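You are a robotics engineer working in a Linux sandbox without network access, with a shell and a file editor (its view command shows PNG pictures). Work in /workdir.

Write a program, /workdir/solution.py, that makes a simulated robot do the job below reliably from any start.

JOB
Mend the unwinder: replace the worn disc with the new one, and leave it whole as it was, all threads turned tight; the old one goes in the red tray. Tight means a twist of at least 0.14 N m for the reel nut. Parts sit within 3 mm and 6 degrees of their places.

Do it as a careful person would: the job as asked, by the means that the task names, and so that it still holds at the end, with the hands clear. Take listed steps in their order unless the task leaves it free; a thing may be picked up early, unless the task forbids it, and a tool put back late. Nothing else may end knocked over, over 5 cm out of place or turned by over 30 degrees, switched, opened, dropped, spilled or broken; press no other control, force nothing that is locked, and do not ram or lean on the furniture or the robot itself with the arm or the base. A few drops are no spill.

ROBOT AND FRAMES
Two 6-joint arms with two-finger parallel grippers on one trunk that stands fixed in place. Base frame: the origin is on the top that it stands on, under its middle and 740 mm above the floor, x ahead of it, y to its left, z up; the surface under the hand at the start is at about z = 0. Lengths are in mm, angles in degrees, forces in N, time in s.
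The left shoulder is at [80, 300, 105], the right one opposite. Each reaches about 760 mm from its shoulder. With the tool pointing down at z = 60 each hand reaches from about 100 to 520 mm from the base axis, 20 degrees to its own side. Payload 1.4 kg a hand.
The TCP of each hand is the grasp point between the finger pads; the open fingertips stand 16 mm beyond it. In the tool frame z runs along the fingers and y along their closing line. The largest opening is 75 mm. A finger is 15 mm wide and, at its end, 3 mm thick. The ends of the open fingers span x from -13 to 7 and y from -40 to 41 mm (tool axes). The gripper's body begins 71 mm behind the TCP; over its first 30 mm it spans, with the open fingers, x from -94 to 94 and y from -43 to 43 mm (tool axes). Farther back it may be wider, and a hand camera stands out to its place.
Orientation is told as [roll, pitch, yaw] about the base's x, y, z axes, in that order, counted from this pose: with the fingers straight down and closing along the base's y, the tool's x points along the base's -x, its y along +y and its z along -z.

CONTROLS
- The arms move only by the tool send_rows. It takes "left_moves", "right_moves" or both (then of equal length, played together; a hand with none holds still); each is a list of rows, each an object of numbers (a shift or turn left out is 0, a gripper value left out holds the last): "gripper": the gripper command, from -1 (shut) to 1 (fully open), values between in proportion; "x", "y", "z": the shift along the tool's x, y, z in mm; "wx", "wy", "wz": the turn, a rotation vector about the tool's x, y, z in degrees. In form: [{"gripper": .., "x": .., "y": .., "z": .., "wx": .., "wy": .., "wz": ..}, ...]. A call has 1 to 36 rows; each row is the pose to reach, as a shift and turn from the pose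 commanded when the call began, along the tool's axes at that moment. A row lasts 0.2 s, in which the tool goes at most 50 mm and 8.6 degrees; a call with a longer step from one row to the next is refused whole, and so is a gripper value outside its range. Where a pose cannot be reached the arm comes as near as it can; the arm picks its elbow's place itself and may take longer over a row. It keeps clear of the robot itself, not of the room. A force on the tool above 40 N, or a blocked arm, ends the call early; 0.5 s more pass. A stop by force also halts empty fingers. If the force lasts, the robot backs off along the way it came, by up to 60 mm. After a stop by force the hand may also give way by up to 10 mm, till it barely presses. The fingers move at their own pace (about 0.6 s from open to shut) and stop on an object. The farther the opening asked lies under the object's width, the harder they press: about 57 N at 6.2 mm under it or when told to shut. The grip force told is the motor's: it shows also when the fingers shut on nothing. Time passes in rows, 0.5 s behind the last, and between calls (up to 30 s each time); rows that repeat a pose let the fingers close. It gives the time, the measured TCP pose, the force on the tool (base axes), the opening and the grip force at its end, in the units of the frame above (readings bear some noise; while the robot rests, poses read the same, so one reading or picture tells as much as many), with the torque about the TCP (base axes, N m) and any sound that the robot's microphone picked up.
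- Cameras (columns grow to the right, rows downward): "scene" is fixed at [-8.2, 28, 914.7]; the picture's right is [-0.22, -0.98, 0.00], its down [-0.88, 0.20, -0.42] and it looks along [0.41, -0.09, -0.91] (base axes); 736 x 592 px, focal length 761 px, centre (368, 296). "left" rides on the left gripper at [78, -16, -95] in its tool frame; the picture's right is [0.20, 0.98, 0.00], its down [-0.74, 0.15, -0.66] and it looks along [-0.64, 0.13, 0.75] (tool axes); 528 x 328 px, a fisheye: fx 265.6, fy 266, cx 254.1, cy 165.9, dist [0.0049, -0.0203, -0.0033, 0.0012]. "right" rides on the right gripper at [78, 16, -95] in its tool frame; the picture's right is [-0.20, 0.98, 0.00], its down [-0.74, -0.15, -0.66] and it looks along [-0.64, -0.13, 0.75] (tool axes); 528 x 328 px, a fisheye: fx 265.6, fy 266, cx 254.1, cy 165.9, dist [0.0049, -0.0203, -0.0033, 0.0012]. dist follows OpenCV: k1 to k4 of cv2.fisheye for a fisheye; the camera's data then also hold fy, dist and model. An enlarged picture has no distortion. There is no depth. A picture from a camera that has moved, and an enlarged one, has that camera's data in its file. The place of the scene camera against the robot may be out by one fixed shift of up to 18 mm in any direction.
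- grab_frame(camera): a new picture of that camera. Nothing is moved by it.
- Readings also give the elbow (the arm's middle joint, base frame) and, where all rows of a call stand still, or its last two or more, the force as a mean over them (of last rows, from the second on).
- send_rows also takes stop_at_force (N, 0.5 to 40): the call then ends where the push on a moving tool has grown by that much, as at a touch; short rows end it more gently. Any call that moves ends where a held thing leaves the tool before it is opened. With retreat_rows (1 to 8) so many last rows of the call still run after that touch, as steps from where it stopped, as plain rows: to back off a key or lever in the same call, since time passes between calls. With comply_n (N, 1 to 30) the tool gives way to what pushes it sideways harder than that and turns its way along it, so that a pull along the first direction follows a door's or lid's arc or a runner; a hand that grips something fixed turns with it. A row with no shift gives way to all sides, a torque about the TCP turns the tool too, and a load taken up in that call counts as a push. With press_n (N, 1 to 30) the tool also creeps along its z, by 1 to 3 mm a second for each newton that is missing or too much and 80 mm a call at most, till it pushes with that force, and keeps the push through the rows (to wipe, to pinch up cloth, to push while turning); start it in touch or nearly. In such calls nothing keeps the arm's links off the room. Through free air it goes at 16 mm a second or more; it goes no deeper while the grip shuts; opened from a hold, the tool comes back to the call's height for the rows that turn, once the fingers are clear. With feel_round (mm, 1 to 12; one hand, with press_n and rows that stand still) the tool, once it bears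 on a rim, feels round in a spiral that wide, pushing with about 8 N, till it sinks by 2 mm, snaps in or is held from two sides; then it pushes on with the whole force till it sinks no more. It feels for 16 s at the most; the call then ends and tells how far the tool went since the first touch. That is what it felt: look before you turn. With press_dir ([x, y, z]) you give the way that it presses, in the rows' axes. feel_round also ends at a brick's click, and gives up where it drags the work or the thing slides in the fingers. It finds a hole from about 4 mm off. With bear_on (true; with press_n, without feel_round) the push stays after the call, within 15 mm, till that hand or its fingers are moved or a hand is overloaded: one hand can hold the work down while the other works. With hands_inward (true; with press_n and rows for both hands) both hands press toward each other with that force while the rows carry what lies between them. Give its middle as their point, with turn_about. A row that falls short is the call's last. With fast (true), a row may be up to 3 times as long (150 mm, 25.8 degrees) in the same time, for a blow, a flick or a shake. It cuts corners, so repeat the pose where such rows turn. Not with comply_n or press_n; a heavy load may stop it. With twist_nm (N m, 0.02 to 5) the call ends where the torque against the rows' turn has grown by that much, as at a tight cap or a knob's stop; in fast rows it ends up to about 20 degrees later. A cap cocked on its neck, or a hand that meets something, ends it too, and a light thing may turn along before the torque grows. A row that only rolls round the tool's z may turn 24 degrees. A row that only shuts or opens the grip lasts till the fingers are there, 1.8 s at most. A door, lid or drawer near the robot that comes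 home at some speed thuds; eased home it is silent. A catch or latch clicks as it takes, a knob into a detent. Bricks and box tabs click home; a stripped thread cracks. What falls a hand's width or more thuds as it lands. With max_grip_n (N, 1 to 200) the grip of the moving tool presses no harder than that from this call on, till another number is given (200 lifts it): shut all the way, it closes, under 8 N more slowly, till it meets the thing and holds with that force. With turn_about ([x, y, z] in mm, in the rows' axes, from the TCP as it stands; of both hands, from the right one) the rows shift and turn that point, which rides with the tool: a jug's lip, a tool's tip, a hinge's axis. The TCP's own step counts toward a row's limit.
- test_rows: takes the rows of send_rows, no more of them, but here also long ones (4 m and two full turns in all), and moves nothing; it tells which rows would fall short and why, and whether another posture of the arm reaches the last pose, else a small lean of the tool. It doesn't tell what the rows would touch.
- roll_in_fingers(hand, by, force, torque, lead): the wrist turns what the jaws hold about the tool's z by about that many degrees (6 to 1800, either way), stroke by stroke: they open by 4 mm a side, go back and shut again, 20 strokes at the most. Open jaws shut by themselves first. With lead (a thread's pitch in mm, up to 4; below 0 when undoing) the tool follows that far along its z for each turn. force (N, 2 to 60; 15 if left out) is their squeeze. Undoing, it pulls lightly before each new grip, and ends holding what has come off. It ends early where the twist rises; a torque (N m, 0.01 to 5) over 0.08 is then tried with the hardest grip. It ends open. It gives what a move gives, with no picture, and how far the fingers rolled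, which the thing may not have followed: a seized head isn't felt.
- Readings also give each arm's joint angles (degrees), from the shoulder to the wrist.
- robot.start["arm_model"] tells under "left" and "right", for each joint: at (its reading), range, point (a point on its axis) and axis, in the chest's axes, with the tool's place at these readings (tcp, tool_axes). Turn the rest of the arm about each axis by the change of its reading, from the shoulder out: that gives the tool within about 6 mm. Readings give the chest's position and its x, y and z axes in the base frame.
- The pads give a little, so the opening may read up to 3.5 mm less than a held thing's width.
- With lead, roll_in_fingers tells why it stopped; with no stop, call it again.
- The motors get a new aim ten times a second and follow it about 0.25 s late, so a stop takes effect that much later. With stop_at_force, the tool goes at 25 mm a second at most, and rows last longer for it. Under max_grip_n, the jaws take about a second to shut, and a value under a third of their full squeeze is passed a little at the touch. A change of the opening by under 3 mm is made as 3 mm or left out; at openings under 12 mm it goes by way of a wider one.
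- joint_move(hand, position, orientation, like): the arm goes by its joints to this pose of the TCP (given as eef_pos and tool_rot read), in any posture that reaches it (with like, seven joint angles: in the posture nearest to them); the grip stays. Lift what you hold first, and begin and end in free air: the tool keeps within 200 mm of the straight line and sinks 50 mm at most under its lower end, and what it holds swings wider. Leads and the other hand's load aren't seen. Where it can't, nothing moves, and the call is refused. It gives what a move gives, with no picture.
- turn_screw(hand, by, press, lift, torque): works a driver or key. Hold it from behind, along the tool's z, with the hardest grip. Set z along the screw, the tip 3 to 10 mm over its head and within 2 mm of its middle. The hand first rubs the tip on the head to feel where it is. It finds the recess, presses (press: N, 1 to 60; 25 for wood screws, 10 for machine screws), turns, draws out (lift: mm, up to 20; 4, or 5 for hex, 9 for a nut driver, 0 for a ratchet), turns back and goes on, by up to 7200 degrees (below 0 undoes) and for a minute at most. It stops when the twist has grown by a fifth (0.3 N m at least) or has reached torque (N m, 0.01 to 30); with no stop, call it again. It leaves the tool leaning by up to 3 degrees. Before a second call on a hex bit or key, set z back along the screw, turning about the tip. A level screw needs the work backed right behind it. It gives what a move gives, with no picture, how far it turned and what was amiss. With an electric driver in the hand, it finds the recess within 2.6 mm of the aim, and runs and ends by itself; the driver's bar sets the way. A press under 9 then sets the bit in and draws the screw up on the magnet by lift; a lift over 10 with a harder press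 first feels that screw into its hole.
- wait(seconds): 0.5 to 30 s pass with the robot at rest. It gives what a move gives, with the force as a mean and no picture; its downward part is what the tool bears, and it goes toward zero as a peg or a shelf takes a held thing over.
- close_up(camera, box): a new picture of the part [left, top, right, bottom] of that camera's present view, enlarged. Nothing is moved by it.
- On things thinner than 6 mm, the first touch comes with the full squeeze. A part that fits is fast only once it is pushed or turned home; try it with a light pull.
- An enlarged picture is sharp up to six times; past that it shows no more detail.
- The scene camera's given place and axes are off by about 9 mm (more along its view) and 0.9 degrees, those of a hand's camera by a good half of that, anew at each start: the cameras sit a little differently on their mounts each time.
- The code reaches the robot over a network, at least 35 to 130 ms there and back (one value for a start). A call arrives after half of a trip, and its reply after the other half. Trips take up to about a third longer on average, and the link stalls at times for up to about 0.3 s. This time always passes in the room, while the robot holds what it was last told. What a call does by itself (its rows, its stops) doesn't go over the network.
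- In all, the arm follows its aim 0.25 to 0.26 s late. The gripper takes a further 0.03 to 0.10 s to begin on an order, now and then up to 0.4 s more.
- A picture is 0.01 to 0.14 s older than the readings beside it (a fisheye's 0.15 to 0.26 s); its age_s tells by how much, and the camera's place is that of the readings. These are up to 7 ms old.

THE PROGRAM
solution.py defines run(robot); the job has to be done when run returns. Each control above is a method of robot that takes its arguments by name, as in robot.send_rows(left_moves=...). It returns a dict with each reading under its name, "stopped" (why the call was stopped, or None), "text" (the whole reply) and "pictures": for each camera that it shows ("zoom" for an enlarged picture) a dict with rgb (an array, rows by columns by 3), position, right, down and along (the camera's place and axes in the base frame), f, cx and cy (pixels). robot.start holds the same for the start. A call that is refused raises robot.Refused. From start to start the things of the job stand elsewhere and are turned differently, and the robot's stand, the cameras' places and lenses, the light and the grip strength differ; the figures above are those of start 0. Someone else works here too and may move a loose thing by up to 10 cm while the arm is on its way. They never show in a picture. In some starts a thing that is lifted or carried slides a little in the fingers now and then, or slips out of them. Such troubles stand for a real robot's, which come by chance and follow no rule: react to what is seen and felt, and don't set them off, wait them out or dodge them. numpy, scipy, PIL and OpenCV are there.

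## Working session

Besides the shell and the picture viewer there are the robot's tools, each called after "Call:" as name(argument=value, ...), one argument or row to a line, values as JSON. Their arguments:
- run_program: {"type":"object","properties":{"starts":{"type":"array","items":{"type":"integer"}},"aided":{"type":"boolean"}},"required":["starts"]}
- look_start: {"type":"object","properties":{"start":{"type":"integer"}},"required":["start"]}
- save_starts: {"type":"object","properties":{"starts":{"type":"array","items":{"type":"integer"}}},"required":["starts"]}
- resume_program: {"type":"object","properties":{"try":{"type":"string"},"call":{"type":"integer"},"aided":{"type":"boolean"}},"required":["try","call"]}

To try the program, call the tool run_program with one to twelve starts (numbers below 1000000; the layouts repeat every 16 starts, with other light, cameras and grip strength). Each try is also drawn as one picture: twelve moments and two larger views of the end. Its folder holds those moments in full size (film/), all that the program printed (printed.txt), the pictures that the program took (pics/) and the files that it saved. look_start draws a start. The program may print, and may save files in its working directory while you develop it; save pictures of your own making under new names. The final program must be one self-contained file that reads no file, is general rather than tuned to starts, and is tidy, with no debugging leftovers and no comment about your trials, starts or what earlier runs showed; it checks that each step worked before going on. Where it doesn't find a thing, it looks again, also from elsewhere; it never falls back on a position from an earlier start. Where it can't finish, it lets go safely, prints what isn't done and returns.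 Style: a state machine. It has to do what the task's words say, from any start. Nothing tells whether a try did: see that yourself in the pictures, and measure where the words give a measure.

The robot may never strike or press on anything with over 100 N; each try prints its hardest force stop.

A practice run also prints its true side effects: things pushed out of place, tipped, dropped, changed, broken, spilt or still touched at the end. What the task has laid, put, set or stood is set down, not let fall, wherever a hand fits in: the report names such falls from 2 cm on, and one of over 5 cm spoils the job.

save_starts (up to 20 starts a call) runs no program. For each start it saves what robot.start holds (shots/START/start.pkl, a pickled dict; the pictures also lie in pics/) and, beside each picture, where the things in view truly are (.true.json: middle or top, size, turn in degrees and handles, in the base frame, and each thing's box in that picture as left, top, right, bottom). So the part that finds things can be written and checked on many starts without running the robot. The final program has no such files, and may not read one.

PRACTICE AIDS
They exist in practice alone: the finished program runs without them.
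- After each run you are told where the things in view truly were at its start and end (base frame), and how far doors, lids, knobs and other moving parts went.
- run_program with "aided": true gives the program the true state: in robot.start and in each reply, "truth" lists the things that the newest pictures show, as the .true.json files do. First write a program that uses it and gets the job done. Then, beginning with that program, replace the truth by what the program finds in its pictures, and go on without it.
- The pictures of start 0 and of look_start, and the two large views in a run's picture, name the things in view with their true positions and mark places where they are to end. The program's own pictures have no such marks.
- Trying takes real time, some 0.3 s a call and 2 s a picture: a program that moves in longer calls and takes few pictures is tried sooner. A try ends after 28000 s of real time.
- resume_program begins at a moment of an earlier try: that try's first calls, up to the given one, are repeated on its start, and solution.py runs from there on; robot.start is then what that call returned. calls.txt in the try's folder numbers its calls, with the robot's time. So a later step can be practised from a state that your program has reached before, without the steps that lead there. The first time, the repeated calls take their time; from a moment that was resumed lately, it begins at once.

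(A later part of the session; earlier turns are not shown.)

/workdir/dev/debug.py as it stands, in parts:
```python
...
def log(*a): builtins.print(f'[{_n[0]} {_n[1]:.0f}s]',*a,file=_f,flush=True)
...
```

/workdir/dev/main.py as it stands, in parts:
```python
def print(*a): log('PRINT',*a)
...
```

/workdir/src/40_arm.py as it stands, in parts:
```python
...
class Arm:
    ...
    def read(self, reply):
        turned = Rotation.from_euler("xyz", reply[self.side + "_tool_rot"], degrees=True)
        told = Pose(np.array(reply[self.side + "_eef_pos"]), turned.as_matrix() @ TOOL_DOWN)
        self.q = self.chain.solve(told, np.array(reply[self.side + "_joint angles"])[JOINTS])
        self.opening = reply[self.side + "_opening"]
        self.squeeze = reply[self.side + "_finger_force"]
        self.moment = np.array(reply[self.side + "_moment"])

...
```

```bash
cd /workdir && cat src/40_arm.py src/10_basics.py
```

```text
# ---------------------------------------------------------------- the robot

JOINTS = [0, 1, 3, 4, 5, 6]  # the readings' third joint does not exist on this arm
WIDEST = 75.0
HIGH = 142.0  # what is carried this high passes over the unwinder
FRONT = 340.0  # this far ahead nothing stands higher than the unwinder
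FINGER = np.array([[7, 0, 16], [7, 3, 16], [-6, 0, 16], [-6, 3, 16], [7, 8, -10], [-25, 8, -10],
                   [-25, 0, -10], [7, 0, -10], [8, 0, -70], [8, 32, -70], [-85, 0, -70],
                   [-85, 32, -70]], float)
FINGER_APEX = np.array([6.0, 1.2, 15.5])
GRIP_SPOT = np.array([3.0, 0.0, 16.0])  # between the fingertips' ends
TIPS = Pose(GRIP_SPOT, np.eye(3))
PADS = np.array([-1.0, 0.0, 11.0])
LEANS = (-33.0, 45.0)  # beyond these the gripper's body or the camera would meet the table


def lean_against(axis):
    """How far the hand leans against an axis that is given in the tool's frame."""
    return float(np.degrees(np.arctan2(-axis[0], -axis[2])))


class Chain:
    """The arm's kinematics, as its motors see them."""

    def __init__(self, model, chest):
        self.home = np.array(model["at"])[JOINTS]
        self.range = np.array(model["range"])[JOINTS]
        self.points = chest.at(np.array(model["point"])[JOINTS])
        self.axes = unit(np.array(model["axis"])[JOINTS]) @ chest.R.T
        self.skews = np.array([np.cross(np.eye(3), axis) for axis in self.axes])
        axes = Rotation.from_matrix(np.array(model["tool_axes"]).T).as_matrix()
        self.tool = chest @ Pose(np.array(model["tcp"]), axes)

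    def forward(self, q):
        """The tool's pose, and its Jacobian per radian."""
        p, R = np.zeros(3), np.eye(3)
        axes, points = [], []
        for axis, point, skew, a in zip(self.axes, self.points, self.skews,
                                        np.radians(q - self.home)):
            axes.append(R @ axis)
            points.append(R @ point + p)
            R = R @ (np.eye(3) + np.sin(a) * skew + (1 - np.cos(a)) * skew @ skew)
            p = points[-1] - R @ point
        tool = Pose(p, R) @ self.tool
        return tool, np.c_[np.cross(axes, tool.p - np.array(points)), axes].T

    def pose(self, q):
        return self.forward(q)[0]

    def solve(self, goal, seed):
        q = np.array(seed, float)
        weight = np.repeat([1.0, 200.0], 3)
        for _ in range(50):
            tool, jacobian = self.forward(q)
            error = np.r_[goal.p - tool.p, np.radians(turn_vector(goal.R @ tool.R.T))] * weight
            if length(error) < 0.03:
                return q
            jacobian *= weight[:, None]
            step = np.degrees(np.linalg.solve(jacobian.T @ jacobian + 9 * np.eye(6),
                                              jacobian.T @ error))
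            q += step * min(1.0, 20 / np.abs(step).max())
        raise Trouble("a pose is out of the arm's reach")

    def margin(self, q):
        return float(np.min(np.r_[q - self.range[:, 0], self.range[:, 1] - q]))


class Arm:
    """One arm with its hand camera. Poses are true ones, as far as the arm is calibrated."""

    SHAKE = np.array([1.0, 1.0, -1.0, 1.0, 1.0, 1.0])  # joint signs that hardly move the tool

    def __init__(self, robot, side, model, reply):
        self.robot, self.side = robot, side
        chest = Pose(np.array(reply["chest position"]), np.array(reply["chest axes"]).T)
        self.chain = Chain(model, chest)
        self.foot = self.chain.points[0] * FLAT
        self.zeros = np.zeros(6)  # how far each joint truly stands from its reading
        self.sag = np.zeros(6)  # where each joint settles against its command
        self.stickiness = np.ones(6)
        self.mount_error = Pose(np.zeros(3), np.eye(3))
        self.lens = self.mount = None
        self.side_room = 130.0  # how far outward of its foot there is known to be no wall
        self.station = None  # where this arm has found the unwinder
        self.held = self.in_hand = None  # the part in its fingers, and its pose in the tool
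        self.held_width = 0.0
        self.at_rest = False
        self.q = self.chain.home
        self.read(reply)
        self.command = self.q.copy()
        self.goal = self.pose

    # -- readings and kinematics

    def read(self, reply):
        turned = Rotation.from_euler("xyz", reply[self.side + "_tool_rot"], degrees=True)
        told = Pose(np.array(reply[self.side + "_eef_pos"]), turned.as_matrix() @ TOOL_DOWN)
        self.q = self.chain.solve(told, np.array(reply[self.side + "_joint angles"])[JOINTS])
        self.opening = reply[self.side + "_opening"]
        self.squeeze = reply[self.side + "_finger_force"]
        self.moment = np.array(reply[self.side + "_moment"])

    @property
    def pose(self):
        return self.chain.pose(self.q + self.zeros)

    def joints(self, pose, seed=None):
        seed = self.command if seed is None else seed
        return self.chain.solve(pose, seed + self.zeros) - self.zeros

    def reaches(self, pose, margin=3.0):
        try:
            return self.chain.margin(self.joints(pose, self.chain.home)) >= margin
        except Trouble:
            return False

    def over(self, point, lean, yaw=0.0):
        """The pose with the fingertips' ends at that point, leaning away from the arm's foot."""
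        R = turn(UP * (bearing(point - self.foot) + yaw)) @ turn([0, -lean, 0]) @ TOOL_DOWN
        return Pose(point - R @ GRIP_SPOT, R)

    def aloft(self, point, lean=20.0):
        """A pose at carrying height over that point, leaning more if it has to."""
        point = point * FLAT + UP * (HIGH + (self.held.grip.height if self.held else 0))
        for more in np.arange(0, 41, 5):
            if self.reaches(self.over(point, lean + more)):
                return self.over(point, lean + more)
        raise Trouble(f"the {self.side} arm does not reach that far")

    def lookout(self, inward):
        """A pose near the arm's foot from which its camera overlooks the table."""
        return self.aloft(self.foot + 210 * heading(-inward * np.sign(self.foot[1])), 0.0)

    def way_down(self, pose):
        """The two poses by which the hand comes down to that one from carrying height."""
        way = (pose.at(GRIP_SPOT) - self.foot) * FLAT
        top = self.aloft(self.foot + unit(way) * max(length(way), 200))
        lift = top.at(GRIP_SPOT)[2] - pose.at(GRIP_SPOT)[2]
        while lift > 0 and not self.reaches(pose.moved(UP * lift)):
            lift -= 10
        return top, pose.moved(UP * max(lift, 0))

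    def presenting(self, point, yaw):
        """The pose that sets the held part on that point, as upright as the hand can lean."""
        R = self.over(point, np.clip(lean_against(self.in_hand.axis), *LEANS), yaw).R
        if angle_between(R @ self.in_hand.axis, UP) < 6:
            R = swing(R @ self.in_hand.axis, UP) @ R
        return Pose(point - self.held.foot(Pose(np.zeros(3), R) @ self.in_hand), R)

    def yaw_of(self, pose):
        return wrap(bearing(pose.R[:, 1]) - 90 - bearing(pose.at(GRIP_SPOT) - self.foot))

    @property
    def load(self):
        """The held part, as something that hides other things."""
        return [(self.held.shape, self.pose @ self.in_hand)] if self.held else []

    def dead_band(self, pose):
        """How far each joint's command may stray before friction lets the joint follow."""
        shoulder = max(0.6, 0.0032 * length((pose.p - self.foot) * FLAT) - 0.1)
        return np.array([0.5, shoulder, 0.85, 0.75, 0.85, 0.7]) * self.stickiness

    # -- motion

    def rows(self, path):
        origin = self.chain.pose(self.command).inverse()
        steps = [origin @ self.chain.pose(q) for q in path]
        return [dict(zip(("x", "y", "z", "wx", "wy", "wz"),
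                         np.r_[step.p, turn_vector(step.R)].tolist())) for step in steps]

    def play(self, path, opening=None, **options):
        """Send one row for each set of joint angles."""
        for begin in range(0, len(path), 36):
            chunk = path[begin:begin + 36]
            rows = self.rows(chunk)
            if opening is not None:
                rows[0]["gripper"] = float(np.clip(2 * opening / WIDEST - 1, -1, 1))
            reply = self.robot.send_rows(**{self.side + "_moves": rows}, **options)
            self.read(reply)
            self.command = chunk[-1]
            self.at_rest = False
            if reply["stopped"]:
                self.command, self.goal = self.q, self.pose
                raise Trouble(f"the {self.side} arm was stopped: {reply['stopped']}")

    def resync(self, q):
        """Command these joint angles outright, so that later rows start from a known pose."""
        pose = self.chain.pose(q)
        angles = Rotation.from_matrix(pose.R @ TOOL_DOWN).as_euler("xyz", degrees=True)
        self.read(self.robot.joint_move(hand=self.side, position=pose.p.tolist(),
                                        orientation=angles.tolist(),
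                                        like=np.insert(q, 2, 0.0).tolist()))
        self.command = q.copy()
        self.goal = self.chain.pose(q + self.zeros)

    def line(self, goals, stride, twist):
        """Joint angles that take the fingertips through the goals, in arcs round the foot
        that are flattened where they would bulge toward the back of the table."""
        path, q, start = [], self.command, self.goal @ TIPS
        low, high = self.chain.range.T
        for end in (goal @ TIPS for goal in goals):
            sweep = wrap(bearing(end.p - self.foot) - bearing(start.p - self.foot))
            unswept = end.turned(turn(-UP * sweep), self.foot)
            n = int(np.ceil(max(length(end.p - start.p) / stride,
                                length(turn_vector(end.R @ start.R.T)) / twist, 1)))
            for share in np.arange(1, n + 1) / n:
                tips = start.toward(unswept, share).turned(turn(UP * sweep * share), self.foot)
                tips.p[0] = min(tips.p[0], max(start.toward(end, share).p[0], FRONT))
                q = self.joints(tips @ TIPS.inverse(), q)
                if self.chain.margin(q) < -4:
                    raise Trouble(f"the {self.side} arm cannot go that way")
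                path.append(np.clip(q - self.sag, low + 1.5, high - 1.5))
            start = end
        return path

    def can_go(self, *goals):
        """Whether the way through the goals is in reach and clear of the robot itself."""
        if not all(self.reaches(goal) for goal in goals):
            return False
        try:
            path = self.line(goals, 50, 20)[-36:]
        except Trouble:
            return False
        reply = self.robot.test_rows(**{self.side + "_moves": self.rows(path)})
        return "fall short" not in reply["text"]

    def travel(self, *goals, opening=None, stride=30.0, twist=7.5, **options):
        """Go through the goals; the tool may come to rest some mm off."""
        path = self.line(goals, stride, twist)
        self.goal = goals[-1]
        self.play(path, opening, fast=True, **options)

    def ease(self, *goals, opening=None, stride=4.0, twist=3.0, tail=6):
        """Go through the goals precisely: a tremor just wider than the joints' dead band
        keeps them from sticking, and dies away at the end."""
        path = self.line(goals, stride, twist)
        path += path[-1:] * (len(path) % 2)
        self.goal = goals[-1]
        extra = [0.25] * len(path) + list(np.repeat(np.linspace(0.25, -0.25, tail), 2))
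        path += path[-1:] * (2 * tail)
        band = self.dead_band(self.goal)
        shaken = [q + self.SHAKE * (band + e) * (-1) ** (i // 2)
                  for i, (q, e) in enumerate(zip(path, extra))]
        self.play(shaken + path[-1:], opening, fast=True)

    def settle(self, *goals, within=0.8, **options):
        """Ease to a pose in free air, and learn how the arm sags there."""
        self.ease(*goals, **options)
        for _ in range(3):
            miss = self.pose.p - self.goal.p
            self.sag = np.clip(self.sag + 0.6 * (self.q - self.command - self.sag), -1.5, 1.5)
            if length(miss * [1, 1, 0.6]) <= within:
                return
            self.ease(self.goal)

    def rise(self):
        self.travel(*self.way_down(self.goal)[::-1], stride=20)

    def grip(self, opening):
        self.play([self.command], opening, max_grip_n=200)

    def let_go(self, opening):
        """Stop pushing, then open the fingers."""
        self.goal = self.pose
        self.travel(self.goal)
        self.grip(opening)
        self.held = None

    def feel_friction(self):
        """Measure the joints' dead bands by moving to and fro in free air."""
        middle, lags = self.command, []
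        for sign, n in ((1, 5), (-1, 10), (1, 10)):
            self.play(list(np.linspace(self.command, middle + sign * 2.2 * self.SHAKE, n + 1)[1:]))
            lags.append(self.q - self.command)
        felt = (lags[1] - lags[2]) / 2 * self.SHAKE / self.dead_band(self.goal)
        self.stickiness = np.clip(self.stickiness * (0.25 + 0.75 * felt), 0.6, 1.8)

    # -- the hand camera

    def rest(self):
        """Pictures lag behind the readings, so the arm has to stand still for them."""
        while not self.at_rest:
            before = self.q
            self.read(self.robot.wait(seconds=0.5))
            self.at_rest = np.abs(self.q - before).max() < 0.2

    def learn_mount(self):
        self.rest()
        self.lens = View(self.robot.grab_frame(camera=self.side)["pictures"][self.side])
        self.mount = self.chain.pose(self.q).inverse() @ self.lens.camera

    def frame(self):
        self.rest()
        return self.develop(self.robot.grab_frame(camera=self.side)["pictures"][self.side])

    def look(self, point, radius):
        """An enlarged picture of what lies within radius of that point."""
        self.rest()
        self.lens.camera = self.pose @ self.mount_error @ self.mount
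        distance = length(point - self.lens.camera.p)
        half = np.clip(self.lens.f[0] * np.arctan2(radius, distance), 40, self.lens.size.min() / 2)
        centre = np.clip(self.lens.project(point), half, self.lens.size - half)
        box = np.r_[centre - half, centre + half].round().astype(int).tolist()
        return self.develop(self.robot.close_up(camera=self.side, box=box)["pictures"]["zoom"])

    def develop(self, picture):
        """A view with the camera's true pose and with the fingers masked."""
        view = View(picture, self.lens.table)
        self.q = self.chain.solve(view.camera @ self.mount.inverse(), self.q)
        view.tool = self.pose
        view.camera = view.tool @ self.mount_error @ self.mount
        for sign in (-1, 1):
            corners = view.project(view.tool.at((FINGER + [0, self.opening / 2, 0]) * [1, sign, 1]))
            for piece in (corners[:8], corners[4:]):
                hull = cv2.convexHull(np.clip(piece, -9999, 9999).astype(np.int32))
                cv2.fillConvexPoly(view.fingers, hull, 1)
        rim = 2 * int(1.0 * view.scale(view.tool.p)) + 3
        view.fingers = cv2.dilate(view.fingers, np.ones((rim, rim), np.uint8))
        return view

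    def fingertip_rays(self):
        """Each fingertip's place in the tool's frame, with the ray on which it is seen."""
        view = self.look(self.pose.at(GRIP_SPOT), 60)
        shade = view.smooth.max(2)
        grid = np.dstack(np.meshgrid(*map(np.arange, view.size)))
        rays = []
        for sign in (-1, 1):
            apex = (FINGER_APEX + [0, self.opening / 2, 0]) * [1, sign, 1]
            pixel, root = view.project(view.tool.at([apex, apex + [-3, 3 * sign, -27]]))
            ahead = unit(pixel - root)
            aside, scale = ahead[::-1] * [1, -1], view.scale(view.tool.at(apex))
            along, across = (grid - pixel) @ ahead / scale, (grid - pixel) @ aside / scale
            window = (np.abs(across) < 17) & (along < 12) & (along > -25)
            dark = np.percentile(shade[window & (along < -15)], 12)
            light = np.percentile(shade[window & (along > -5)], 60)
            mask = (window & (shade < dark + 0.45 * (light - dark))).astype(np.uint8)
            mask = cv2.morphologyEx(mask, cv2.MORPH_OPEN, round_brush(2))
            count, labels, stats, _ = cv2.connectedComponentsWithStats(mask)
            if count > 1:
                finger = labels == 1 + stats[1:, cv2.CC_STAT_AREA].argmax()
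                end = np.sort(along[finger])[-4:].mean()
                side = np.average(across, weights=finger * np.clip(along - end + 1.2, 0, 0.5))
                ray = view.ray(pixel + scale * (ahead * end + aside * side))
                rays.append((apex, ray @ view.tool.R))
        return rays

    def calibrate_camera(self):
        """Find where the camera sits on the hand from where it sees the fingertips."""
        line_of_sight = unit(GRIP_SPOT - self.mount.p)

        def equations(apex, ray):
            """How the ray's miss depends on the camera's shift and roll, and that miss."""
            across, way = np.eye(3) - np.outer(ray, ray), apex - self.mount.p
            return across @ np.c_[np.eye(3), np.radians(np.cross(line_of_sight, way)), way]

        def meeting(some):
            rows = np.concatenate([equations(*entry) for entry in some])
            return np.linalg.lstsq(rows[:, :4], rows[:, 4], rcond=None)[0]

        def through(error):
            plausible = length(error[:3]) < 30 and abs(error[3]) < 2.5
            return [entry for entry in rays
                    if plausible and length(equations(*entry) @ np.r_[error, -1]) < 0.3]

        def support(some):
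            sides = np.unique([round(apex[1] / 2) for apex, _ in some])
            return min(sum(sides < 0), sum(sides > 0)), len(some)

        rays = []
        for inward in (35, 5, 60, -10, 20, 48):
            self.travel(self.lookout(inward).moved(UP * 15))
            for opening in (40, 52, 64, WIDEST):
                self.grip(opening)
                rays += self.fingertip_rays()
            agreeing = max((through(meeting([a, b])) for a in rays for b in rays
                            if a[0][1] < 0 < b[0][1]), key=support, default=[])
            if support(agreeing) >= (3, 7):
                *shift, roll = meeting(agreeing)
                self.mount_error = upright(shift).turned(turn(line_of_sight * roll),
                                                         self.mount.p + shift)
                return
        raise Trouble(f"the {self.side} hand's camera does not see the fingertips")

    def calibrate_joints(self, records, guess):
        """Fit the joints' zeros to sightings (joint angles, pose in the tool's frame) of the
        unwinder, which stands level near the guess. Gives what is left of the camera's error."""
        mark = UP * 110

        def stand(x):
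            return Pose(guess.p * FLAT + [x[6], x[7], 0], turn(UP * x[8]) @ guess.R)

        def skew(x):
            return Pose(x[12:15], np.eye(3)).turned(turn(x[9:12]), GRIP_SPOT)

        def misses(x):
            out = [x / np.repeat([2.0, 20.0, 3.0, 0.4, 0.3], [6, 2, 1, 3, 3])]
            for q, relative in records:
                seen = self.chain.pose(q + x[:6]) @ skew(x) @ relative
                out.append((seen.at(mark) - stand(x).at(mark)) / 0.5)
                out.append(turn_vector(seen.R @ stand(x).R.T) / [0.12, 0.12, 0.5])
            return np.concatenate(out)

        x = least_squares(misses, np.zeros(15), loss="soft_l1", f_scale=3).x
        self.zeros = x[:6]
        self.goal = self.chain.pose(self.command + self.sag + self.zeros)
        self.station = stand(x)
        return skew(x)


class SceneCamera:
    def __init__(self, robot):
        self.robot = robot
        self.lens = None

    def frame(self):
        self.lens = View(self.robot.grab_frame(camera="scene")["pictures"]["scene"])
        middle = [230, 0, 0] + square_grid(150, 10) @ np.diag([1, 3, 0])[:2]
        self.lens.table = np.median(self.lens.colours_at(middle), axis=0)
        return self.lens

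    def look(self, point, radius):
        half = max(self.lens.scale(point) * radius, 45)
        centre = np.clip(self.lens.project(point), half, self.lens.size - half)
        box = np.r_[centre - half, centre + half].round().astype(int).tolist()
        picture = self.robot.close_up(camera="scene", box=box)["pictures"]["zoom"]
        return View(picture, self.lens.table)
"""Mend the string unwinder: swap its worn brake disc for the new one.

On the spindle sit, from below: disc, carrier, reel, centring bush, reel nut.
The job is a state machine: find the things, calibrate both arms against the
unwinder, unscrew the nut, park the parts, put the worn disc in the red tray,
thread the new disc and the parts back on, screw the nut tight and inspect.

Lengths are in mm, angles in degrees, forces in N.
"""
from contextlib import suppress
from copy import copy
from dataclasses import dataclass
from typing import NamedTuple

import cv2
import numpy as np
from scipy.optimize import least_squares
from scipy.spatial.transform import Rotation

UP = np.array([0.0, 0.0, 1.0])
FLAT = np.array([1.0, 1.0, 0.0])
TOOL_DOWN = np.diag([-1.0, 1.0, -1.0])


class Trouble(Exception):
    """A step did not work out."""


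class Impasse(Trouble):
    """A trouble that is not worth many more tries."""


# ---------------------------------------------------------------- geometry

def turn(vector):
    return Rotation.from_rotvec(np.radians(vector)).as_matrix()


def turn_vector(matrix):
    return np.degrees(Rotation.from_matrix(matrix).as_rotvec())


def length(v):
    return float(np.linalg.norm(v))


def unit(v):
    return v / (np.linalg.norm(v, axis=-1, keepdims=True) + 1e-12)


def bearing(v):
    return float(np.degrees(np.arctan2(v[1], v[0])))


def heading(angle):
    return np.array([np.cos(np.radians(angle)), np.sin(np.radians(angle)), 0.0])


def wrap(angle, period=360.0):
    return (angle + period / 2) % period - period / 2


def angle_between(a, b):
    return float(np.degrees(np.arctan2(length(np.cross(a, b)), np.dot(a, b))))


def swing(a, b):
    """The smallest turn that takes direction a to direction b."""
    return turn(unit(np.cross(a, b + 1e-6)) * angle_between(a, b))


class Pose(NamedTuple):
    p: np.ndarray
    R: np.ndarray

    def __matmul__(self, other):
        return Pose(self.p + self.R @ other.p, self.R @ other.R)

    def at(self, local):
        return np.asarray(local, float) @ self.R.T + self.p

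    def local(self, point):
        return (np.asarray(point, float) - self.p) @ self.R

    def inverse(self):
        return Pose(-self.R.T @ self.p, self.R.T)

    def moved(self, shift):
        return Pose(self.p + shift, self.R)

    def turned(self, matrix, pivot):
        return Pose(pivot + matrix @ (self.p - pivot), matrix @ self.R)

    def toward(self, other, share):
        step = turn(turn_vector(other.R @ self.R.T) * share)
        return Pose(self.p + (other.p - self.p) * share, step @ self.R)

    @property
    def axis(self):
        return self.R[:, 2]


def upright(point, yaw=0.0):
    return Pose(np.array(point, float), turn(UP * yaw))


def apart(a, b):
    """How far apart points are, seen from above."""
    return np.linalg.norm((a - b) * FLAT, axis=-1)


def square_grid(reach, step):
    ticks = np.arange(-int(reach / step), int(reach / step) + 1) * step
    return np.dstack(np.meshgrid(ticks, ticks)).reshape(-1, 2)
```

```bash
cd /workdir && cat ev.sh lg.sh sm.sh b.sh && ls runs | tail -20 && ./ev.sh 021_start33 235 275 | cut -c1-220 | head -70
```

```text
#!/bin/sh
# ev.sh run from to [regex]: compact events
awk -v a=$2 -v b=$3 '{n=substr($1,2)+0} n>=a&&n<=b' /workdir/runs/$1/log.txt | grep -E "${4:-EXAM|TRUE|CHOSE|HOLD|THREAD|PRINT|ONSP|grip<|see sight<lift|see examine}" | sed -E 's/ [0-9]+s\]/]/; s/dq \[[^]]*\] //; s/\] \[[^]]*\] F/] F/; s/ +/ /g; s/\[ /[/g; s/array//; s/(see [a-z_]*)[^ ]* (q=[^ ]* n=[^ ]*).*/\1 \2/; s/(CHOSE [a-z_]*)[^ ]*/\1/; s/(TRUE [^]]*\]).* tilt/\1 tilt/; s/(grip<[a-z_]*).* w /\1 w /; s/\.0([],])/\1/g; s/ Mz [^ ]*//' | uniq -f1 | cut -c1-140
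#!/bin/sh
# lg.sh run regex: filtered log
grep -E "$2" /workdir/runs/$1/log.txt | sed -E 's/<run<run|<run<<module>|<run//; s/ +/ /g; s/\[ /[/g' | cut -c1-${3:-170}
#!/bin/sh
# sm.sh RUNPREFIX [lines]: troubles, pecks (threading tries) and wiggles of each run
for r in /workdir/runs/$1*; do
echo "== $(basename $r): $(tail -1 $r/log.txt | cut -c1-60) $(awk '/STATE/{s=$5$6} /ease<thread/{p[s]++} /see check_hold<seat/{w[s]++} END{for(k in p) if(p[k]>1) printf "peck %s:%d; ",k,p[k]; for(k in w) printf "wig %s:%d; ",k,w[k]}' $r/log.txt) TW $(grep ' TW ' $r/log.txt | tail -4 | awk '{printf "%s ",$5} END{print "fr",$6}') $(grep ' NUT ' $r/log.txt | tail -1 | cut -d' ' -f3,4)"
grep -E "PRINT|TEXT|REFUSED|Error" $r/log.txt | grep -vE "is mended|: dropped|heard: thud|\['stops so far: [0-9]*'\] None|TEXT.*stopped in row" | sed -E 's/; the commanded pose.*//; s/PRINT Trouble: //' | cut -c1-160 | head -${2:-6}; done
#!/bin/sh
# b.sh [dev files...]: builds solution.py from src (+ debug hooks and dev files if any are given)
cd /workdir; if [ $# -gt 0 ]; then cat src/*.py dev/debug.py "$@" > solution.py; else cat src/*.py > solution.py; fi; python3 -m py_compile solution.py
019_start22
019_start24
019_start25
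019_start28
020_start29
020_start31
020_start32
020_start35
020_start36
020_start39
020_start42
020_start46
021_start33
021_start34
021_start37
021_start38
021_start40
021_start41
021_start43
021_start44
[240] l grip<take_hold w 28.6 52.2
[245] l grip<let_go w 55.6 0.1
[253] l grip<take_hold w 30.8 51.8
[258] l grip<let_go w 55.6 0.1
[264] PRINT Trouble: the reel nut is not to be seen on the spindle.
[266] l grip<let_go w 55.6 0.0
```

```bash
cd /workdir && ./lg.sh 021_start33 '^\[2([3-6])[0-9] ' 200 | head -60; grep -n "" runs/021_start33/calls.txt | sed -n 252,262p | cut -c1-200; cat dev/pic.py; ls runs/021_start33/pics | sed -n 1,200p | tr '\n' ' ' | grep -oE "2[3-6][0-9]_[a-z]*.png" | tr '\n' ' '
```

```text
[230 328s] l ease<is_free<unscrew p [292.4 99.5 132.1] miss [1. 1.9 2.7] [0. -0.6 0. ] dq [-0. -0.4 0.1 0. 0.5 -0.1] F [-0.5 1. 0.3] Mz 0.0 w 30.8 51.8
[230 328s] FREE False 110.05
[231 329s] l travel<let_go<release p [292.1 99.4 132.3] miss [-0.3 -0.1 0.2] [-0. -0. -0.1] dq [0.2 0.1 0.1 -0. 0.1 0. ] F [1.4 0. -1.2] Mz 0.0 w 30.8 51.7
[232 330s] l grip<let_go<release p [292.2 99.6 132.3] miss [-0.2 0.1 0.2] [0.1 -0.1 0. ] dq [0.2 0.1 0.1 0. 0.2 0.2] F [-0.3 0.1 -0.3] Mz -0.02 w 55.6 0.1
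[233 332s] l travel<release<unscrew p [287.5 103.9 134.3] miss [-4. 6.5 0.9] [0.6 0.2 4.5] dq [-0.3 -1. 1.1 0.6 1.1 4. ] F [-2.8 2.1 -1.9] Mz -0.01 w 55.6 0.0
[236 334s] see sight_spindle<measure<release q=0.87 n=469 at [291.2 97. -0.1] off [-0.1 -0.2 -0.1] [0. 0. -0.]
[237 334s] see sight<sight_on_spindle<measure q=0.84 n=136 at [291.2 97.2 109.9] off [-0. 0. -0.] [0.2 0.2 -0. ]
[237 334s] NUT 110.03 10 100
[238 337s] l travel<take_hold<stroke p [293.6 101. 133.7] miss [2.5 3.9 0.5] [0.1 -0.8 5.3] dq [-0.3 -0.5 0.7 -1.3 0.7 5. ] F [-0.1 1.2 -1.8] Mz 0.0 w 55.6 0.0
[239 339s] l ease<settle<take_hold p [290.8 97.3 131.9] miss [-0.3 0.2 0.7] [0. -0.1 -0.1] dq [0.2 -0.1 0.1 0. 0.2 0.1] F [-0.3 1.1 -0.1] Mz -0.06 w 55.6 0.1
[240 340s] l grip<take_hold<stroke p [290.8 97.3 131.9] miss [-0.3 0.2 0.7] [0. -0.1 -0.1] dq [0.2 -0.1 0.1 0. 0.2 0.1] F [1.5 0.2 0.1] Mz 0.02 w 28.6 52.2
[241 345s] l travel<stroke<unscrew p [292.2 99.3 132.3] miss [0.9 2. 0.4] [0.6 -0.3 -2.9] dq [0.1 0. -0. -0.3 0.8 -2.9] F [-0.1 -0.2 0.6] Mz -0.05 w 28.6 52.0
[242 347s] l ease<is_free<unscrew p [291.7 99.1 134.5] miss [0.4 1.8 -2.4] [0.4 0. 0.2] dq [0. 0. 0.7 -0.3 0.5 0.1] F [-2. 1.4 -2.5] Mz 0.0 w 28.6 51.6
[243 349s] l ease<is_free<unscrew p [291.7 99.3 132.3] miss [0.4 2. 2.4] [-0.3 -0.3 0.2] dq [-0.2 -0.6 0.2 0. 0.1 -0.1] F [-0.6 1.8 -0.6] Mz -0.07 w 28.6 52.5
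[243 349s] FREE False 110.73
[244 350s] l travel<let_go<release p [292.2 99.8 132.4] miss [0.5 0.5 0.1] [0. -0. 0.1] dq [0.1 0. 0.1 0. 0.2 0.1] F [-0.6 -0.1 -1.7] Mz -0.03 w 28.6 51.5
[245 351s] l grip<let_go<release p [292.1 99.7 132.5] miss [0.4 0.4 0.2] [-0. -0. 0.1] dq [0.1 0. 0.1 0. 0.2 0.1] F [-0.2 0.3 -1.7] Mz 0.03 w 55.6 0.1
[246 352s] l travel<release<unscrew p [288. 103.7 134.9] miss [-3.3 6.6 1. ] [0.5 0.5 4.6] dq [-0.5 -0.9 0.9 0.8 0.9 3.9] F [-3.4 3.8 -0.6] Mz 0.02 w 55.6 0.0
[249 355s] see sight_spindle<measure<release q=0.86 n=468 at [291.5 97.2 -0.2] off [0.1 0.2 -0.1] [0. -0.2 0.2]
[250 355s] see sight<sight_on_spindle<measure q=0.79 n=136 at [290.9 97.5 110.7] off [-0.3 0.1 0.2] [0.2 0.2 0. ]
[250 355s] NUT 110.93 10 100
[251 357s] l travel<take_hold<stroke p [293.2 100.3 134.3] miss [2.5 2.9 0.3] [-0. -0.6 5.4] dq [-0.3 -0.4 0.5 -1.3 0.5 5.1] F [0.4 0.3 -0.7] Mz 0.02 w 55.6 0.2
[252 360s] l ease<settle<take_hold p [290.6 99.2 130.3] miss [-0.2 1.8 -1.7] [0.1 0.1 0.2] dq [-0. -0.2 0.7 -0.3 0.2 0.1] F [0.2 0. -0.9] Mz 0.02 w 55.6 0.1
[253 361s] l grip<take_hold<stroke p [291. 98.1 130.3] miss [0.2 0.7 -1.7] [-0. -0. 0.] dq [0.1 -0.1 0.7 -0.4 0.2 -0. ] F [1. 0.5 0. ] Mz -0.02 w 30.8 51.8
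[254 365s] l travel<stroke<unscrew p [292.1 99.1 131.7] miss [1.1 1.4 -1. ] [0.5 -0.4 -2.9] dq [0.1 -0.2 0.7 -0.9 0.9 -2.8] F [-1.3 1.6 -0.5] Mz -0.02 w 30.8 52.2
[255 367s] l ease<is_free<unscrew p [291.1 99. 138.8] miss [0.1 1.4 1.1] [0.2 -0.1 -0.1] dq [-0. -0.2 0.4 0.1 0.4 -0.1] F [-0.6 0.9 -1. ] Mz 0.0 w 30.8 52.0
[256 370s] l ease<is_free<unscrew p [290.7 98. 138. ] miss [-0.3 0.4 7.3] [-0.6 -0.9 -0.2] dq [0.1 -1.1 -0. 0.3 0.3 -0. ] F [-0.6 0.3 0.9] Mz -0.03 w 30.8 52.1
[256 370s] FREE False 111.63
[257 370s] l travel<let_go<release p [290.8 98.3 138.3] miss [0.1 0.3 0.3] [0. -0. -0.] dq [0. -0.1 0.4 -0.1 0.2 0. ] F [-0.5 0.8 0.1] Mz 0.01 w 30.8 51.7
[258 371s] l grip<let_go<release p [290.9 98.5 138.3] miss [0.2 0.5 0.3] [0. 0. 0.1] dq [-0. -0.1 0.5 -0.1 0.2 0.1] F [-0.1 0.1 -0.7] Mz -0.01 w 55.6 0.1
[259 373s] l travel<release<unscrew p [287.9 102.5 137.5] miss [-3.1 5.1 2.8] [0.1 0. 5.1] dq [-0.5 -1.2 1.2 0.4 1. 4.6] F [-2.1 1.8 -1.9] Mz 0.02 w 55.6 0.0
[262 375s] see sight_spindle<measure<release q=0.69 n=471 at [291.2 97.2 0.1] off [-0.2 0. 0.3] [-0. 0.1 -0. ]
[263 375s] see sight<sight_on_spindle<measure q=0.15 n=136 at [290.3 88.7 101.1] off [-0.9 -8.8 -10.7] [0.1 0. 0. ]
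[264 375s] see sight<sight_on_spindle<measure q=0.07 n=136 at [289.8 96. 111. ] off [-1.4 -1.3 -0.7] [-0.1 0.1 -0. ]
[264 375s] PRINT Trouble: the reel nut is not to be seen on the spindle.
[264 375s] STATE recover real 709
[265 377s] l travel<let_go<recover p [288.6 103.5 137.1] miss [0.3 0.7 -0.2] [0.1 0. 0.1] dq [-0. -0.1 0.4 -0.1 0.2 0. ] F [-1.3 0.1 -0.3] Mz 0.01 w 55.6 0.1
[266 378s] l grip<let_go<recover p [288.7 103.5 137.1] miss [0.4 0.7 -0.2] [0.1 0. 0.2] dq [-0.1 -0.1 0.4 -0.1 0.2 0.1] F [-0.6 -0.3 -0.7] Mz -0.01 w 55.6 0.0
[267 380s] l ease<recover p [288.4 103.4 159. ] miss [-0.3 -0.1 0.7] [0.1 -0.1 0.1] dq [0.2 -0.1 0.2 0. 0.4 0.3] F [-0.2 -2. -0.4] Mz -0.01 w 55.6 0.0
[268 381s] l travel<rise<recover p [283.2 107.8 160.3] miss [-3.4 2.4 2.2] [1.1 1.2 0.7] dq [0.2 0.6 -1. 2.2 0.6 0.9] F [0.8 -1.9 1.8] Mz 0.06 w 55.6 0.0
[269 382s] STATE unscrew reel nut real 714
252:252 359.5 s send_rows
253:253 360.7 s send_rows
254:254 365.4 s send_rows
255:255 367.4 s send_rows
256:256 369.5 s send_rows
257:257 370.3 s send_rows
258:258 371.3 s send_rows
259:259 372.9 s send_rows
260:260 374.1 s wait
261:261 375.2 s wait
262:262 375.3 s close_up
"""pic.py size cols run:calls ...  (call 'last' = last view; suffix r = raw)"""
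exec(open('/workdir/dev/ba.py').read())
it=[]
for a in sys.argv[3:]:
    r,cs=a.split(':');L=load(r)
    for c in cs.split(','):
        raw=c.endswith('r');c=c.rstrip('r');e=L[int(c)] if c[0]=='-' else [e for e in L if e['call']==int(c)][0]
        v=unpack(e);im=br(v.rgb)
        if not raw:
            for f in e['fits']: dots(im,f['uv'],f['ok'])
        it.append((f"{r[-8:]} {e['call']} {e['tag'][:30]}",im))
sheet(it,int(sys.argv[2]),int(sys.argv[1]))
230_zoom.png 231_zoom.png 242_zoom.png 243_zoom.png 256_zoom.png 257_zoom.png 
```

```bash
cd /workdir && cat > dev/free.py <<'E'
import re,glob
rows=[]
for f in sorted(glob.glob('/workdir/runs/0[12]*/log.txt')):
    L=open(f).read().split('\n')
    for i,l in enumerate(L):
        if ' FREE ' in l:
            try:
                z=[];m=[]
                for k in (3,2,1):
                    a=re.findall(r'\[([-0-9. ]+)\]',L[i-k])
                    z.append(float(a[0].split()[2]));m.append(float(a[1].split()[2]))
                rows.append((l.split()[3],round(z[1]-z[0],1),round(z[1]-z[2],1),m[0],m[1],float(l.split()[4]),f.split('/')[3]))
            except Exception as e: pass
import numpy as np
for v in('False','True'):
    R=[r for r in rows if r[0]==v];A=np.array([r[1:6] for r in R])
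    print(v,len(R));print(np.percentile(A,[0,5,25,50,75,95,100],axis=0).round(1))
print([r for r in rows if r[0]=='True' and r[2]<5])
print([r for r in rows if r[0]=='False' and r[1]>3])
E
python3 dev/free.py
```

```text
False 150
[[-1.000e-01 -1.000e-01 -2.100e+00 -6.900e+00  1.085e+02]
 [ 0.000e+00  1.000e-01 -1.500e+00 -6.200e+00  1.086e+02]
 [ 2.000e-01  3.000e-01 -4.000e-01 -5.200e+00  1.091e+02]
 [ 2.000e-01  4.000e-01  0.000e+00 -4.700e+00  1.095e+02]
 [ 3.000e-01  5.000e-01  9.000e-01 -3.800e+00  1.100e+02]
 [ 7.000e-01  8.000e-01  1.900e+00 -2.300e+00  1.106e+02]
 [ 7.100e+00  2.400e+00  3.400e+00  1.100e+00  1.116e+02]]
True 46
[[ -1.    2.7  -3.   -2.1 110.4]
 [  0.5   2.9  -1.3  -1.8 110.5]
 [  3.1   3.7  -0.6  -1.2 110.6]
 [  4.4   4.6  -0.2  -0.7 110.8]
 [  5.    5.5   0.7  -0.3 110.9]
 [  6.8   6.9   3.5   1.1 111.4]
 [  9.6   8.5   5.7   3.1 111.5]]
[('True', 4.6, 4.9, -0.1, -0.5, 110.59, '014_start3'), ('True', 3.1, 4.8, -0.2, -2.0, 111.49, '014_start5'), ('True', 4.5, 4.8, 0.1, -0.3, 110.71, '015_start12'), ('True', 2.6, 2.7, 0.7, -1.7, 110.58, '015_start14'), ('True', 4.7, 4.6, -0.4, -0.7, 110.5, '015_start3'), ('True', 3.7, 3.8, 0.1, -1.2, 110.61, '017_start11'), ('True', 3.8, 4.0, -0.0, -1.3, 110.78, '017_start6'), ('True', -1.0, 4.5, 5.7, -0.3, 110.87, '018_start16'), ('True', 2.9, 3.0, 0.6, -1.5, 110.75, '018_start17'), ('True', 0.3, 2.8, 3.5, -1.3, 110.43, '018_start26'), ('True', 4.8, 4.8, -0.7, -0.9, 110.76, '018_start27'), ('True', 2.8, 2.9, 0.8, -1.5, 110.94, '019_start20'), ('True', 3.1, 3.5, -0.3, -2.1, 110.92, '019_start21'), ('True', 2.9, 2.9, 1.1, -1.1, 110.59, '019_start22'), ('True', 4.2, 4.4, -0.2, -1.0, 110.77, '019_start25'), ('True', 4.5, 4.6, 0.1, -0.4, 110.77, '019_start28'), ('True', 3.6, 4.0, 1.2, -0.2, 110.79, '020_start29'),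 ('True', 4.3, 4.2, 0.6, -0.1, 110.78, '020_start31'), ('True', 4.6, 4.6, -0.5, -0.9, 110.56, '020_start35'), ('True', 3.7, 3.7, -0.4, -1.8, 110.99, '020_start36'), ('True', 3.0, 3.1, 0.7, -1.3, 111.06, '020_start39'), ('True', 1.1, 3.7, 3.4, -0.6, 110.72, '020_start42'), ('True', 3.2, 3.4, 0.4, -1.4, 110.5, '020_start46'), ('True', 3.3, 3.2, 0.6, -1.1, 110.59, '021_start34'), ('True', 4.5, 4.6, -1.3, -1.8, 110.86, '021_start37'), ('True', 2.9, 3.1, 1.6, -0.5, 110.89, '021_start38'), ('True', 4.4, 4.3, -0.4, -1.0, 110.64, '021_start41'), ('True', 4.2, 4.2, -0.2, -1.0, 111.46, '021_start43')]
[('False', 7.1, 0.8, -1.0, 1.1, 111.63, '021_start33')]
```

```bash
cd /workdir && ./lg.sh 021_start37 'NUT |see sight_spindle<measure|see sight<sight_on_spindle<(measure|inspect)|visit_unwinder<inspect' 130 | tail -32 | sed -E 's/see (sight_spindle|sight<sight_on_spindle|sight<visit)[^ ]*/\1/'; grep -n "def locate" -A32 src/20_vision.py | head -90
```

```text
[912 1363s] sight<sight_on_spindle q=0.80 n=136 at [347.6 -151. 107.3] off [0. 0. 0.2] [0.2 -0.4 0. ]
[912 1363s] NUT 105.48 10 100
[922 1379s] sight_spindle q=0.81 n=455 at [347.3 -151.4 1.9] off [0. -0. 0.1] [0. -0.1 -0. ]
[923 1379s] sight<sight_on_spindle q=0.79 n=136 at [347.8 -151. 106.6] off [0.2 0.1 -0.1] [0.5 -0.3 -0. ]
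[923 1379s] NUT 104.71 10 100
[933 1395s] sight_spindle q=0.81 n=455 at [347.1 -151.4 1.9] off [-0.1 0. -0. ] [-0. 0. 0.]
[934 1395s] sight<sight_on_spindle q=0.79 n=136 at [347.5 -151.1 105.9] off [0.1 0. -0. ] [0.2 -0.3 0. ]
[934 1395s] NUT 103.98 10 100
[968 1433s] sight_spindle q=0.79 n=453 at [347.7 -151.2 1.6] off [0.2 0.1 -0.3] [0.1 -0.3 -0.1]
[969 1433s] sight<sight_on_spindle q=0.75 n=136 at [347.8 -151. 105. ] off [0.4 0.1 -0.6] [0.3 -0.1 0. ]
[969 1433s] NUT 103.39 10 100
[1003 1470s] sight_spindle q=0.79 n=450 at [347.6 -151.4 1.6] off [-0.1 -0.2 -0. ] [0. -0.1 -0.1]
[1004 1470s] sight<sight_on_spindle q=0.72 n=136 at [347.6 -151.1 104.4] off [0.4 0.1 -0.6] [0.5 0.1 0. ]
[1004 1470s] NUT 102.78 10 100
[1038 1507s] sight_spindle q=0.79 n=445 at [347.5 -151.1 1.7] off [-0.1 0.2 0.1] [0. -0. -0.1]
[1039 1507s] sight<sight_on_spindle q=0.80 n=136 at [347.3 -151. 104. ] off [0.3 0.1 -0.5] [0.2 0.2 0. ]
[1039 1507s] NUT 102.31 10 100
[1073 1544s] sight_spindle q=0.76 n=447 at [348. -151.1 1.6] off [0.3 0. -0.1] [0. -0.1 -0.1]
[1074 1544s] sight<sight_on_spindle q=0.74 n=136 at [348.6 -150.6 102.2] off [1.5 0.5 -1.7] [0.2 1.2 0. ]
[1074 1544s] NUT 100.59 10 100
[1110 1582s] sight_spindle q=0.78 n=479 at [347.4 -151.6 1.7] off [-0.1 -0.3 0.1] [-0.2 0.4 -0.1]
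[1111 1582s] sight<sight_on_spindle q=0.75 n=136 at [347.9 -151. 102.4] off [0.4 0.1 0.1] [0.4 -0.2 0. ]
[1111 1582s] NUT 100.65 10 100
[1125 1598s] sight_spindle q=0.77 n=481 at [348.5 -154. 2. ] off [1.1 -2.2 0.3] [-0.1 0. -0.3]
[1126 1598s] sight<sight_on_spindle q=0.75 n=136 at [348.6 -153.2 102.7] off [0. 0.1 0.1] [0.3 -0.3 0. ]
[1126 1598s] NUT 100.72 10 100
[1128 1601s] r travel<visit_unwinder<inspect p [348.1 -150.3 161.5] miss [0.7 4.2 3.3] [1.2 -1.7 1. ] dq [0.4 -1. 1.1 -1.8 -0.4 -0
[1131 1603s] sight<visit q=0.77 n=493 at [349. -154.3 1.4] off [0.4 -0.2 -0.6] [-0.1 -0. -0.4]
[1132 1603s] sight<sight_on_spindle q=0.78 n=136 at [349.4 -153.2 101.8] off [0.5 0.2 -0.3] [0.4 0.1 -0. ]
[1138 1609s] r travel<visit_unwinder<inspect p [348.6 -150.8 160.7] miss [0.8 4. 2.5] [1.3 -1.7 0.9] dq [0.3 -1.1 1.3 -1.9 -0.5 -0
[1141 1612s] sight<visit q=0.75 n=491 at [349.1 -154.4 1.5] off [0.1 -0.1 0.1] [-0. 0. -0.2]
[1142 1612s] sight<sight_on_spindle q=0.79 n=136 at [349.3 -153.4 102. ] off [0.3 0.2 0. ] [0.2 -0. -0. ]
308:def locate(view, shape, guess, play, tilt, others=(), any_turn=False):
309-    """Find a shape that lies within about play mm and tilt degrees of the guess."""
310-    middle = guess.at(UP * shape.middle)
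311-    away = unit(middle - view.camera.p)
312-    across = (swing(view.camera.axis, away) @ view.camera.R)[:, :2]
313-    step = max(0.6, play / 18, 1.5 / view.scale(middle))
314-    shifts = square_grid(play, step) @ across.T
315-    if any_turn:
316-        turned = [slide(view, shape, pose, shifts, step, others) for pose in shape.turns(guess, 6)]
317-        guess = Pose(guess.p, best_of(turned, 1)[0].R)
318-    depths = np.linspace(-play, play, 2 * min(int(play / 5), 4) + 1) if play >= 5 else [0.0]
319-    scored = [slide(view, shape, guess.moved(away * d), shifts, step, others) for d in depths]
320-    sights = [refine(view, shape, start, 2 * play, tilt, others)
321-              for start in best_of(scored, 2) + [guess]]
322-    if any_turn and shape.period:
323-        best = max(sights, key=lambda sight: sight.quality).pose
324-        turned = [slide(view, shape, pose, np.zeros((1, 3)), 2, others)
325-                  for pose in shape.turns(best, 2)]
326-        sights += [refine(view, shape, start, play, tilt, others) for start in best_of(turned, 2)]
327-    return max(sights, key=lambda sight: sight.evidence)
328-
329-
330:def locate_held(view, shape, guess, pivot):
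331-    """Find a shape between the fingers, where it may have slid, and tipped about the pivot."""
332-    sight = refine(view, shape, guess, 12, 8)
333-    if sight.quality > 0.75 and length(sight.pose.p - guess.p) < 2:
334-        return sight
335-    shifts = square_grid(12, 1.0) @ view.tool.R[:, [0, 2]].T
336-    tipped = [guess.turned(turn(view.tool.R[:, 1] * tilt), pivot) for tilt in range(-60, 61, 3)]
337-    scored = [slide(view, shape, pose, shifts, 0.7) for pose in tipped]
338-    sights = [refine(view, shape, start, 12, 8) for start in best_of(scored, 3)]
339-    return max(sights + [sight], key=lambda sight: sight.evidence)
340-
341-
342-def comb(view, shape, tint, postures, reach, others=()):
343-    """Sights, the best first, of a shape within reach of where these postures put it."""
344-    def closer(pose):
345-        middle = pose.at(UP * shape.middle)
346-        near = square_grid(2 * step, step / 3) @ view.camera.R[:, :2].T
347-        tipped = [slide(view, shape, pose.turned(turn(tip), middle), near, step / 2, others)
348-                  for tip in square_grid(14, 7) @ pose.R[:, :2].T]
349-        return [locate(view, shape, start, 15, 15, others) for start in best_of(tipped, 1) + [pose]]
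350-
351-    step = shape.extent / 10
352-    shifts = square_grid(reach, step) @ np.eye(3)[:2]
353-    mask = cv2.erode(tint.matches(view, view.smooth).astype(np.uint8), round_brush(2))
354-    if not np.any(mask > view.fingers):
355-        return []
356-    tinted = view.only(cv2.dilate(mask, round_brush(3 + int(2 * step * view.scale(postures[0].p)))))
357-    scored = [slide(tinted, shape, pose, shifts, step) for pose in postures]
358-    sights = [sight for pose in best_of(scored, 6) for sight in closer(pose)]
359-    best = max(sights, key=lambda sight: sight.evidence).pose
360-    for axis in (UP, -UP, -best.axis):
361-        R = swing(UP, axis)
362-        sights += closer(Pose(best.at(UP * shape.middle) - R[:, 2] * shape.middle, R))
```

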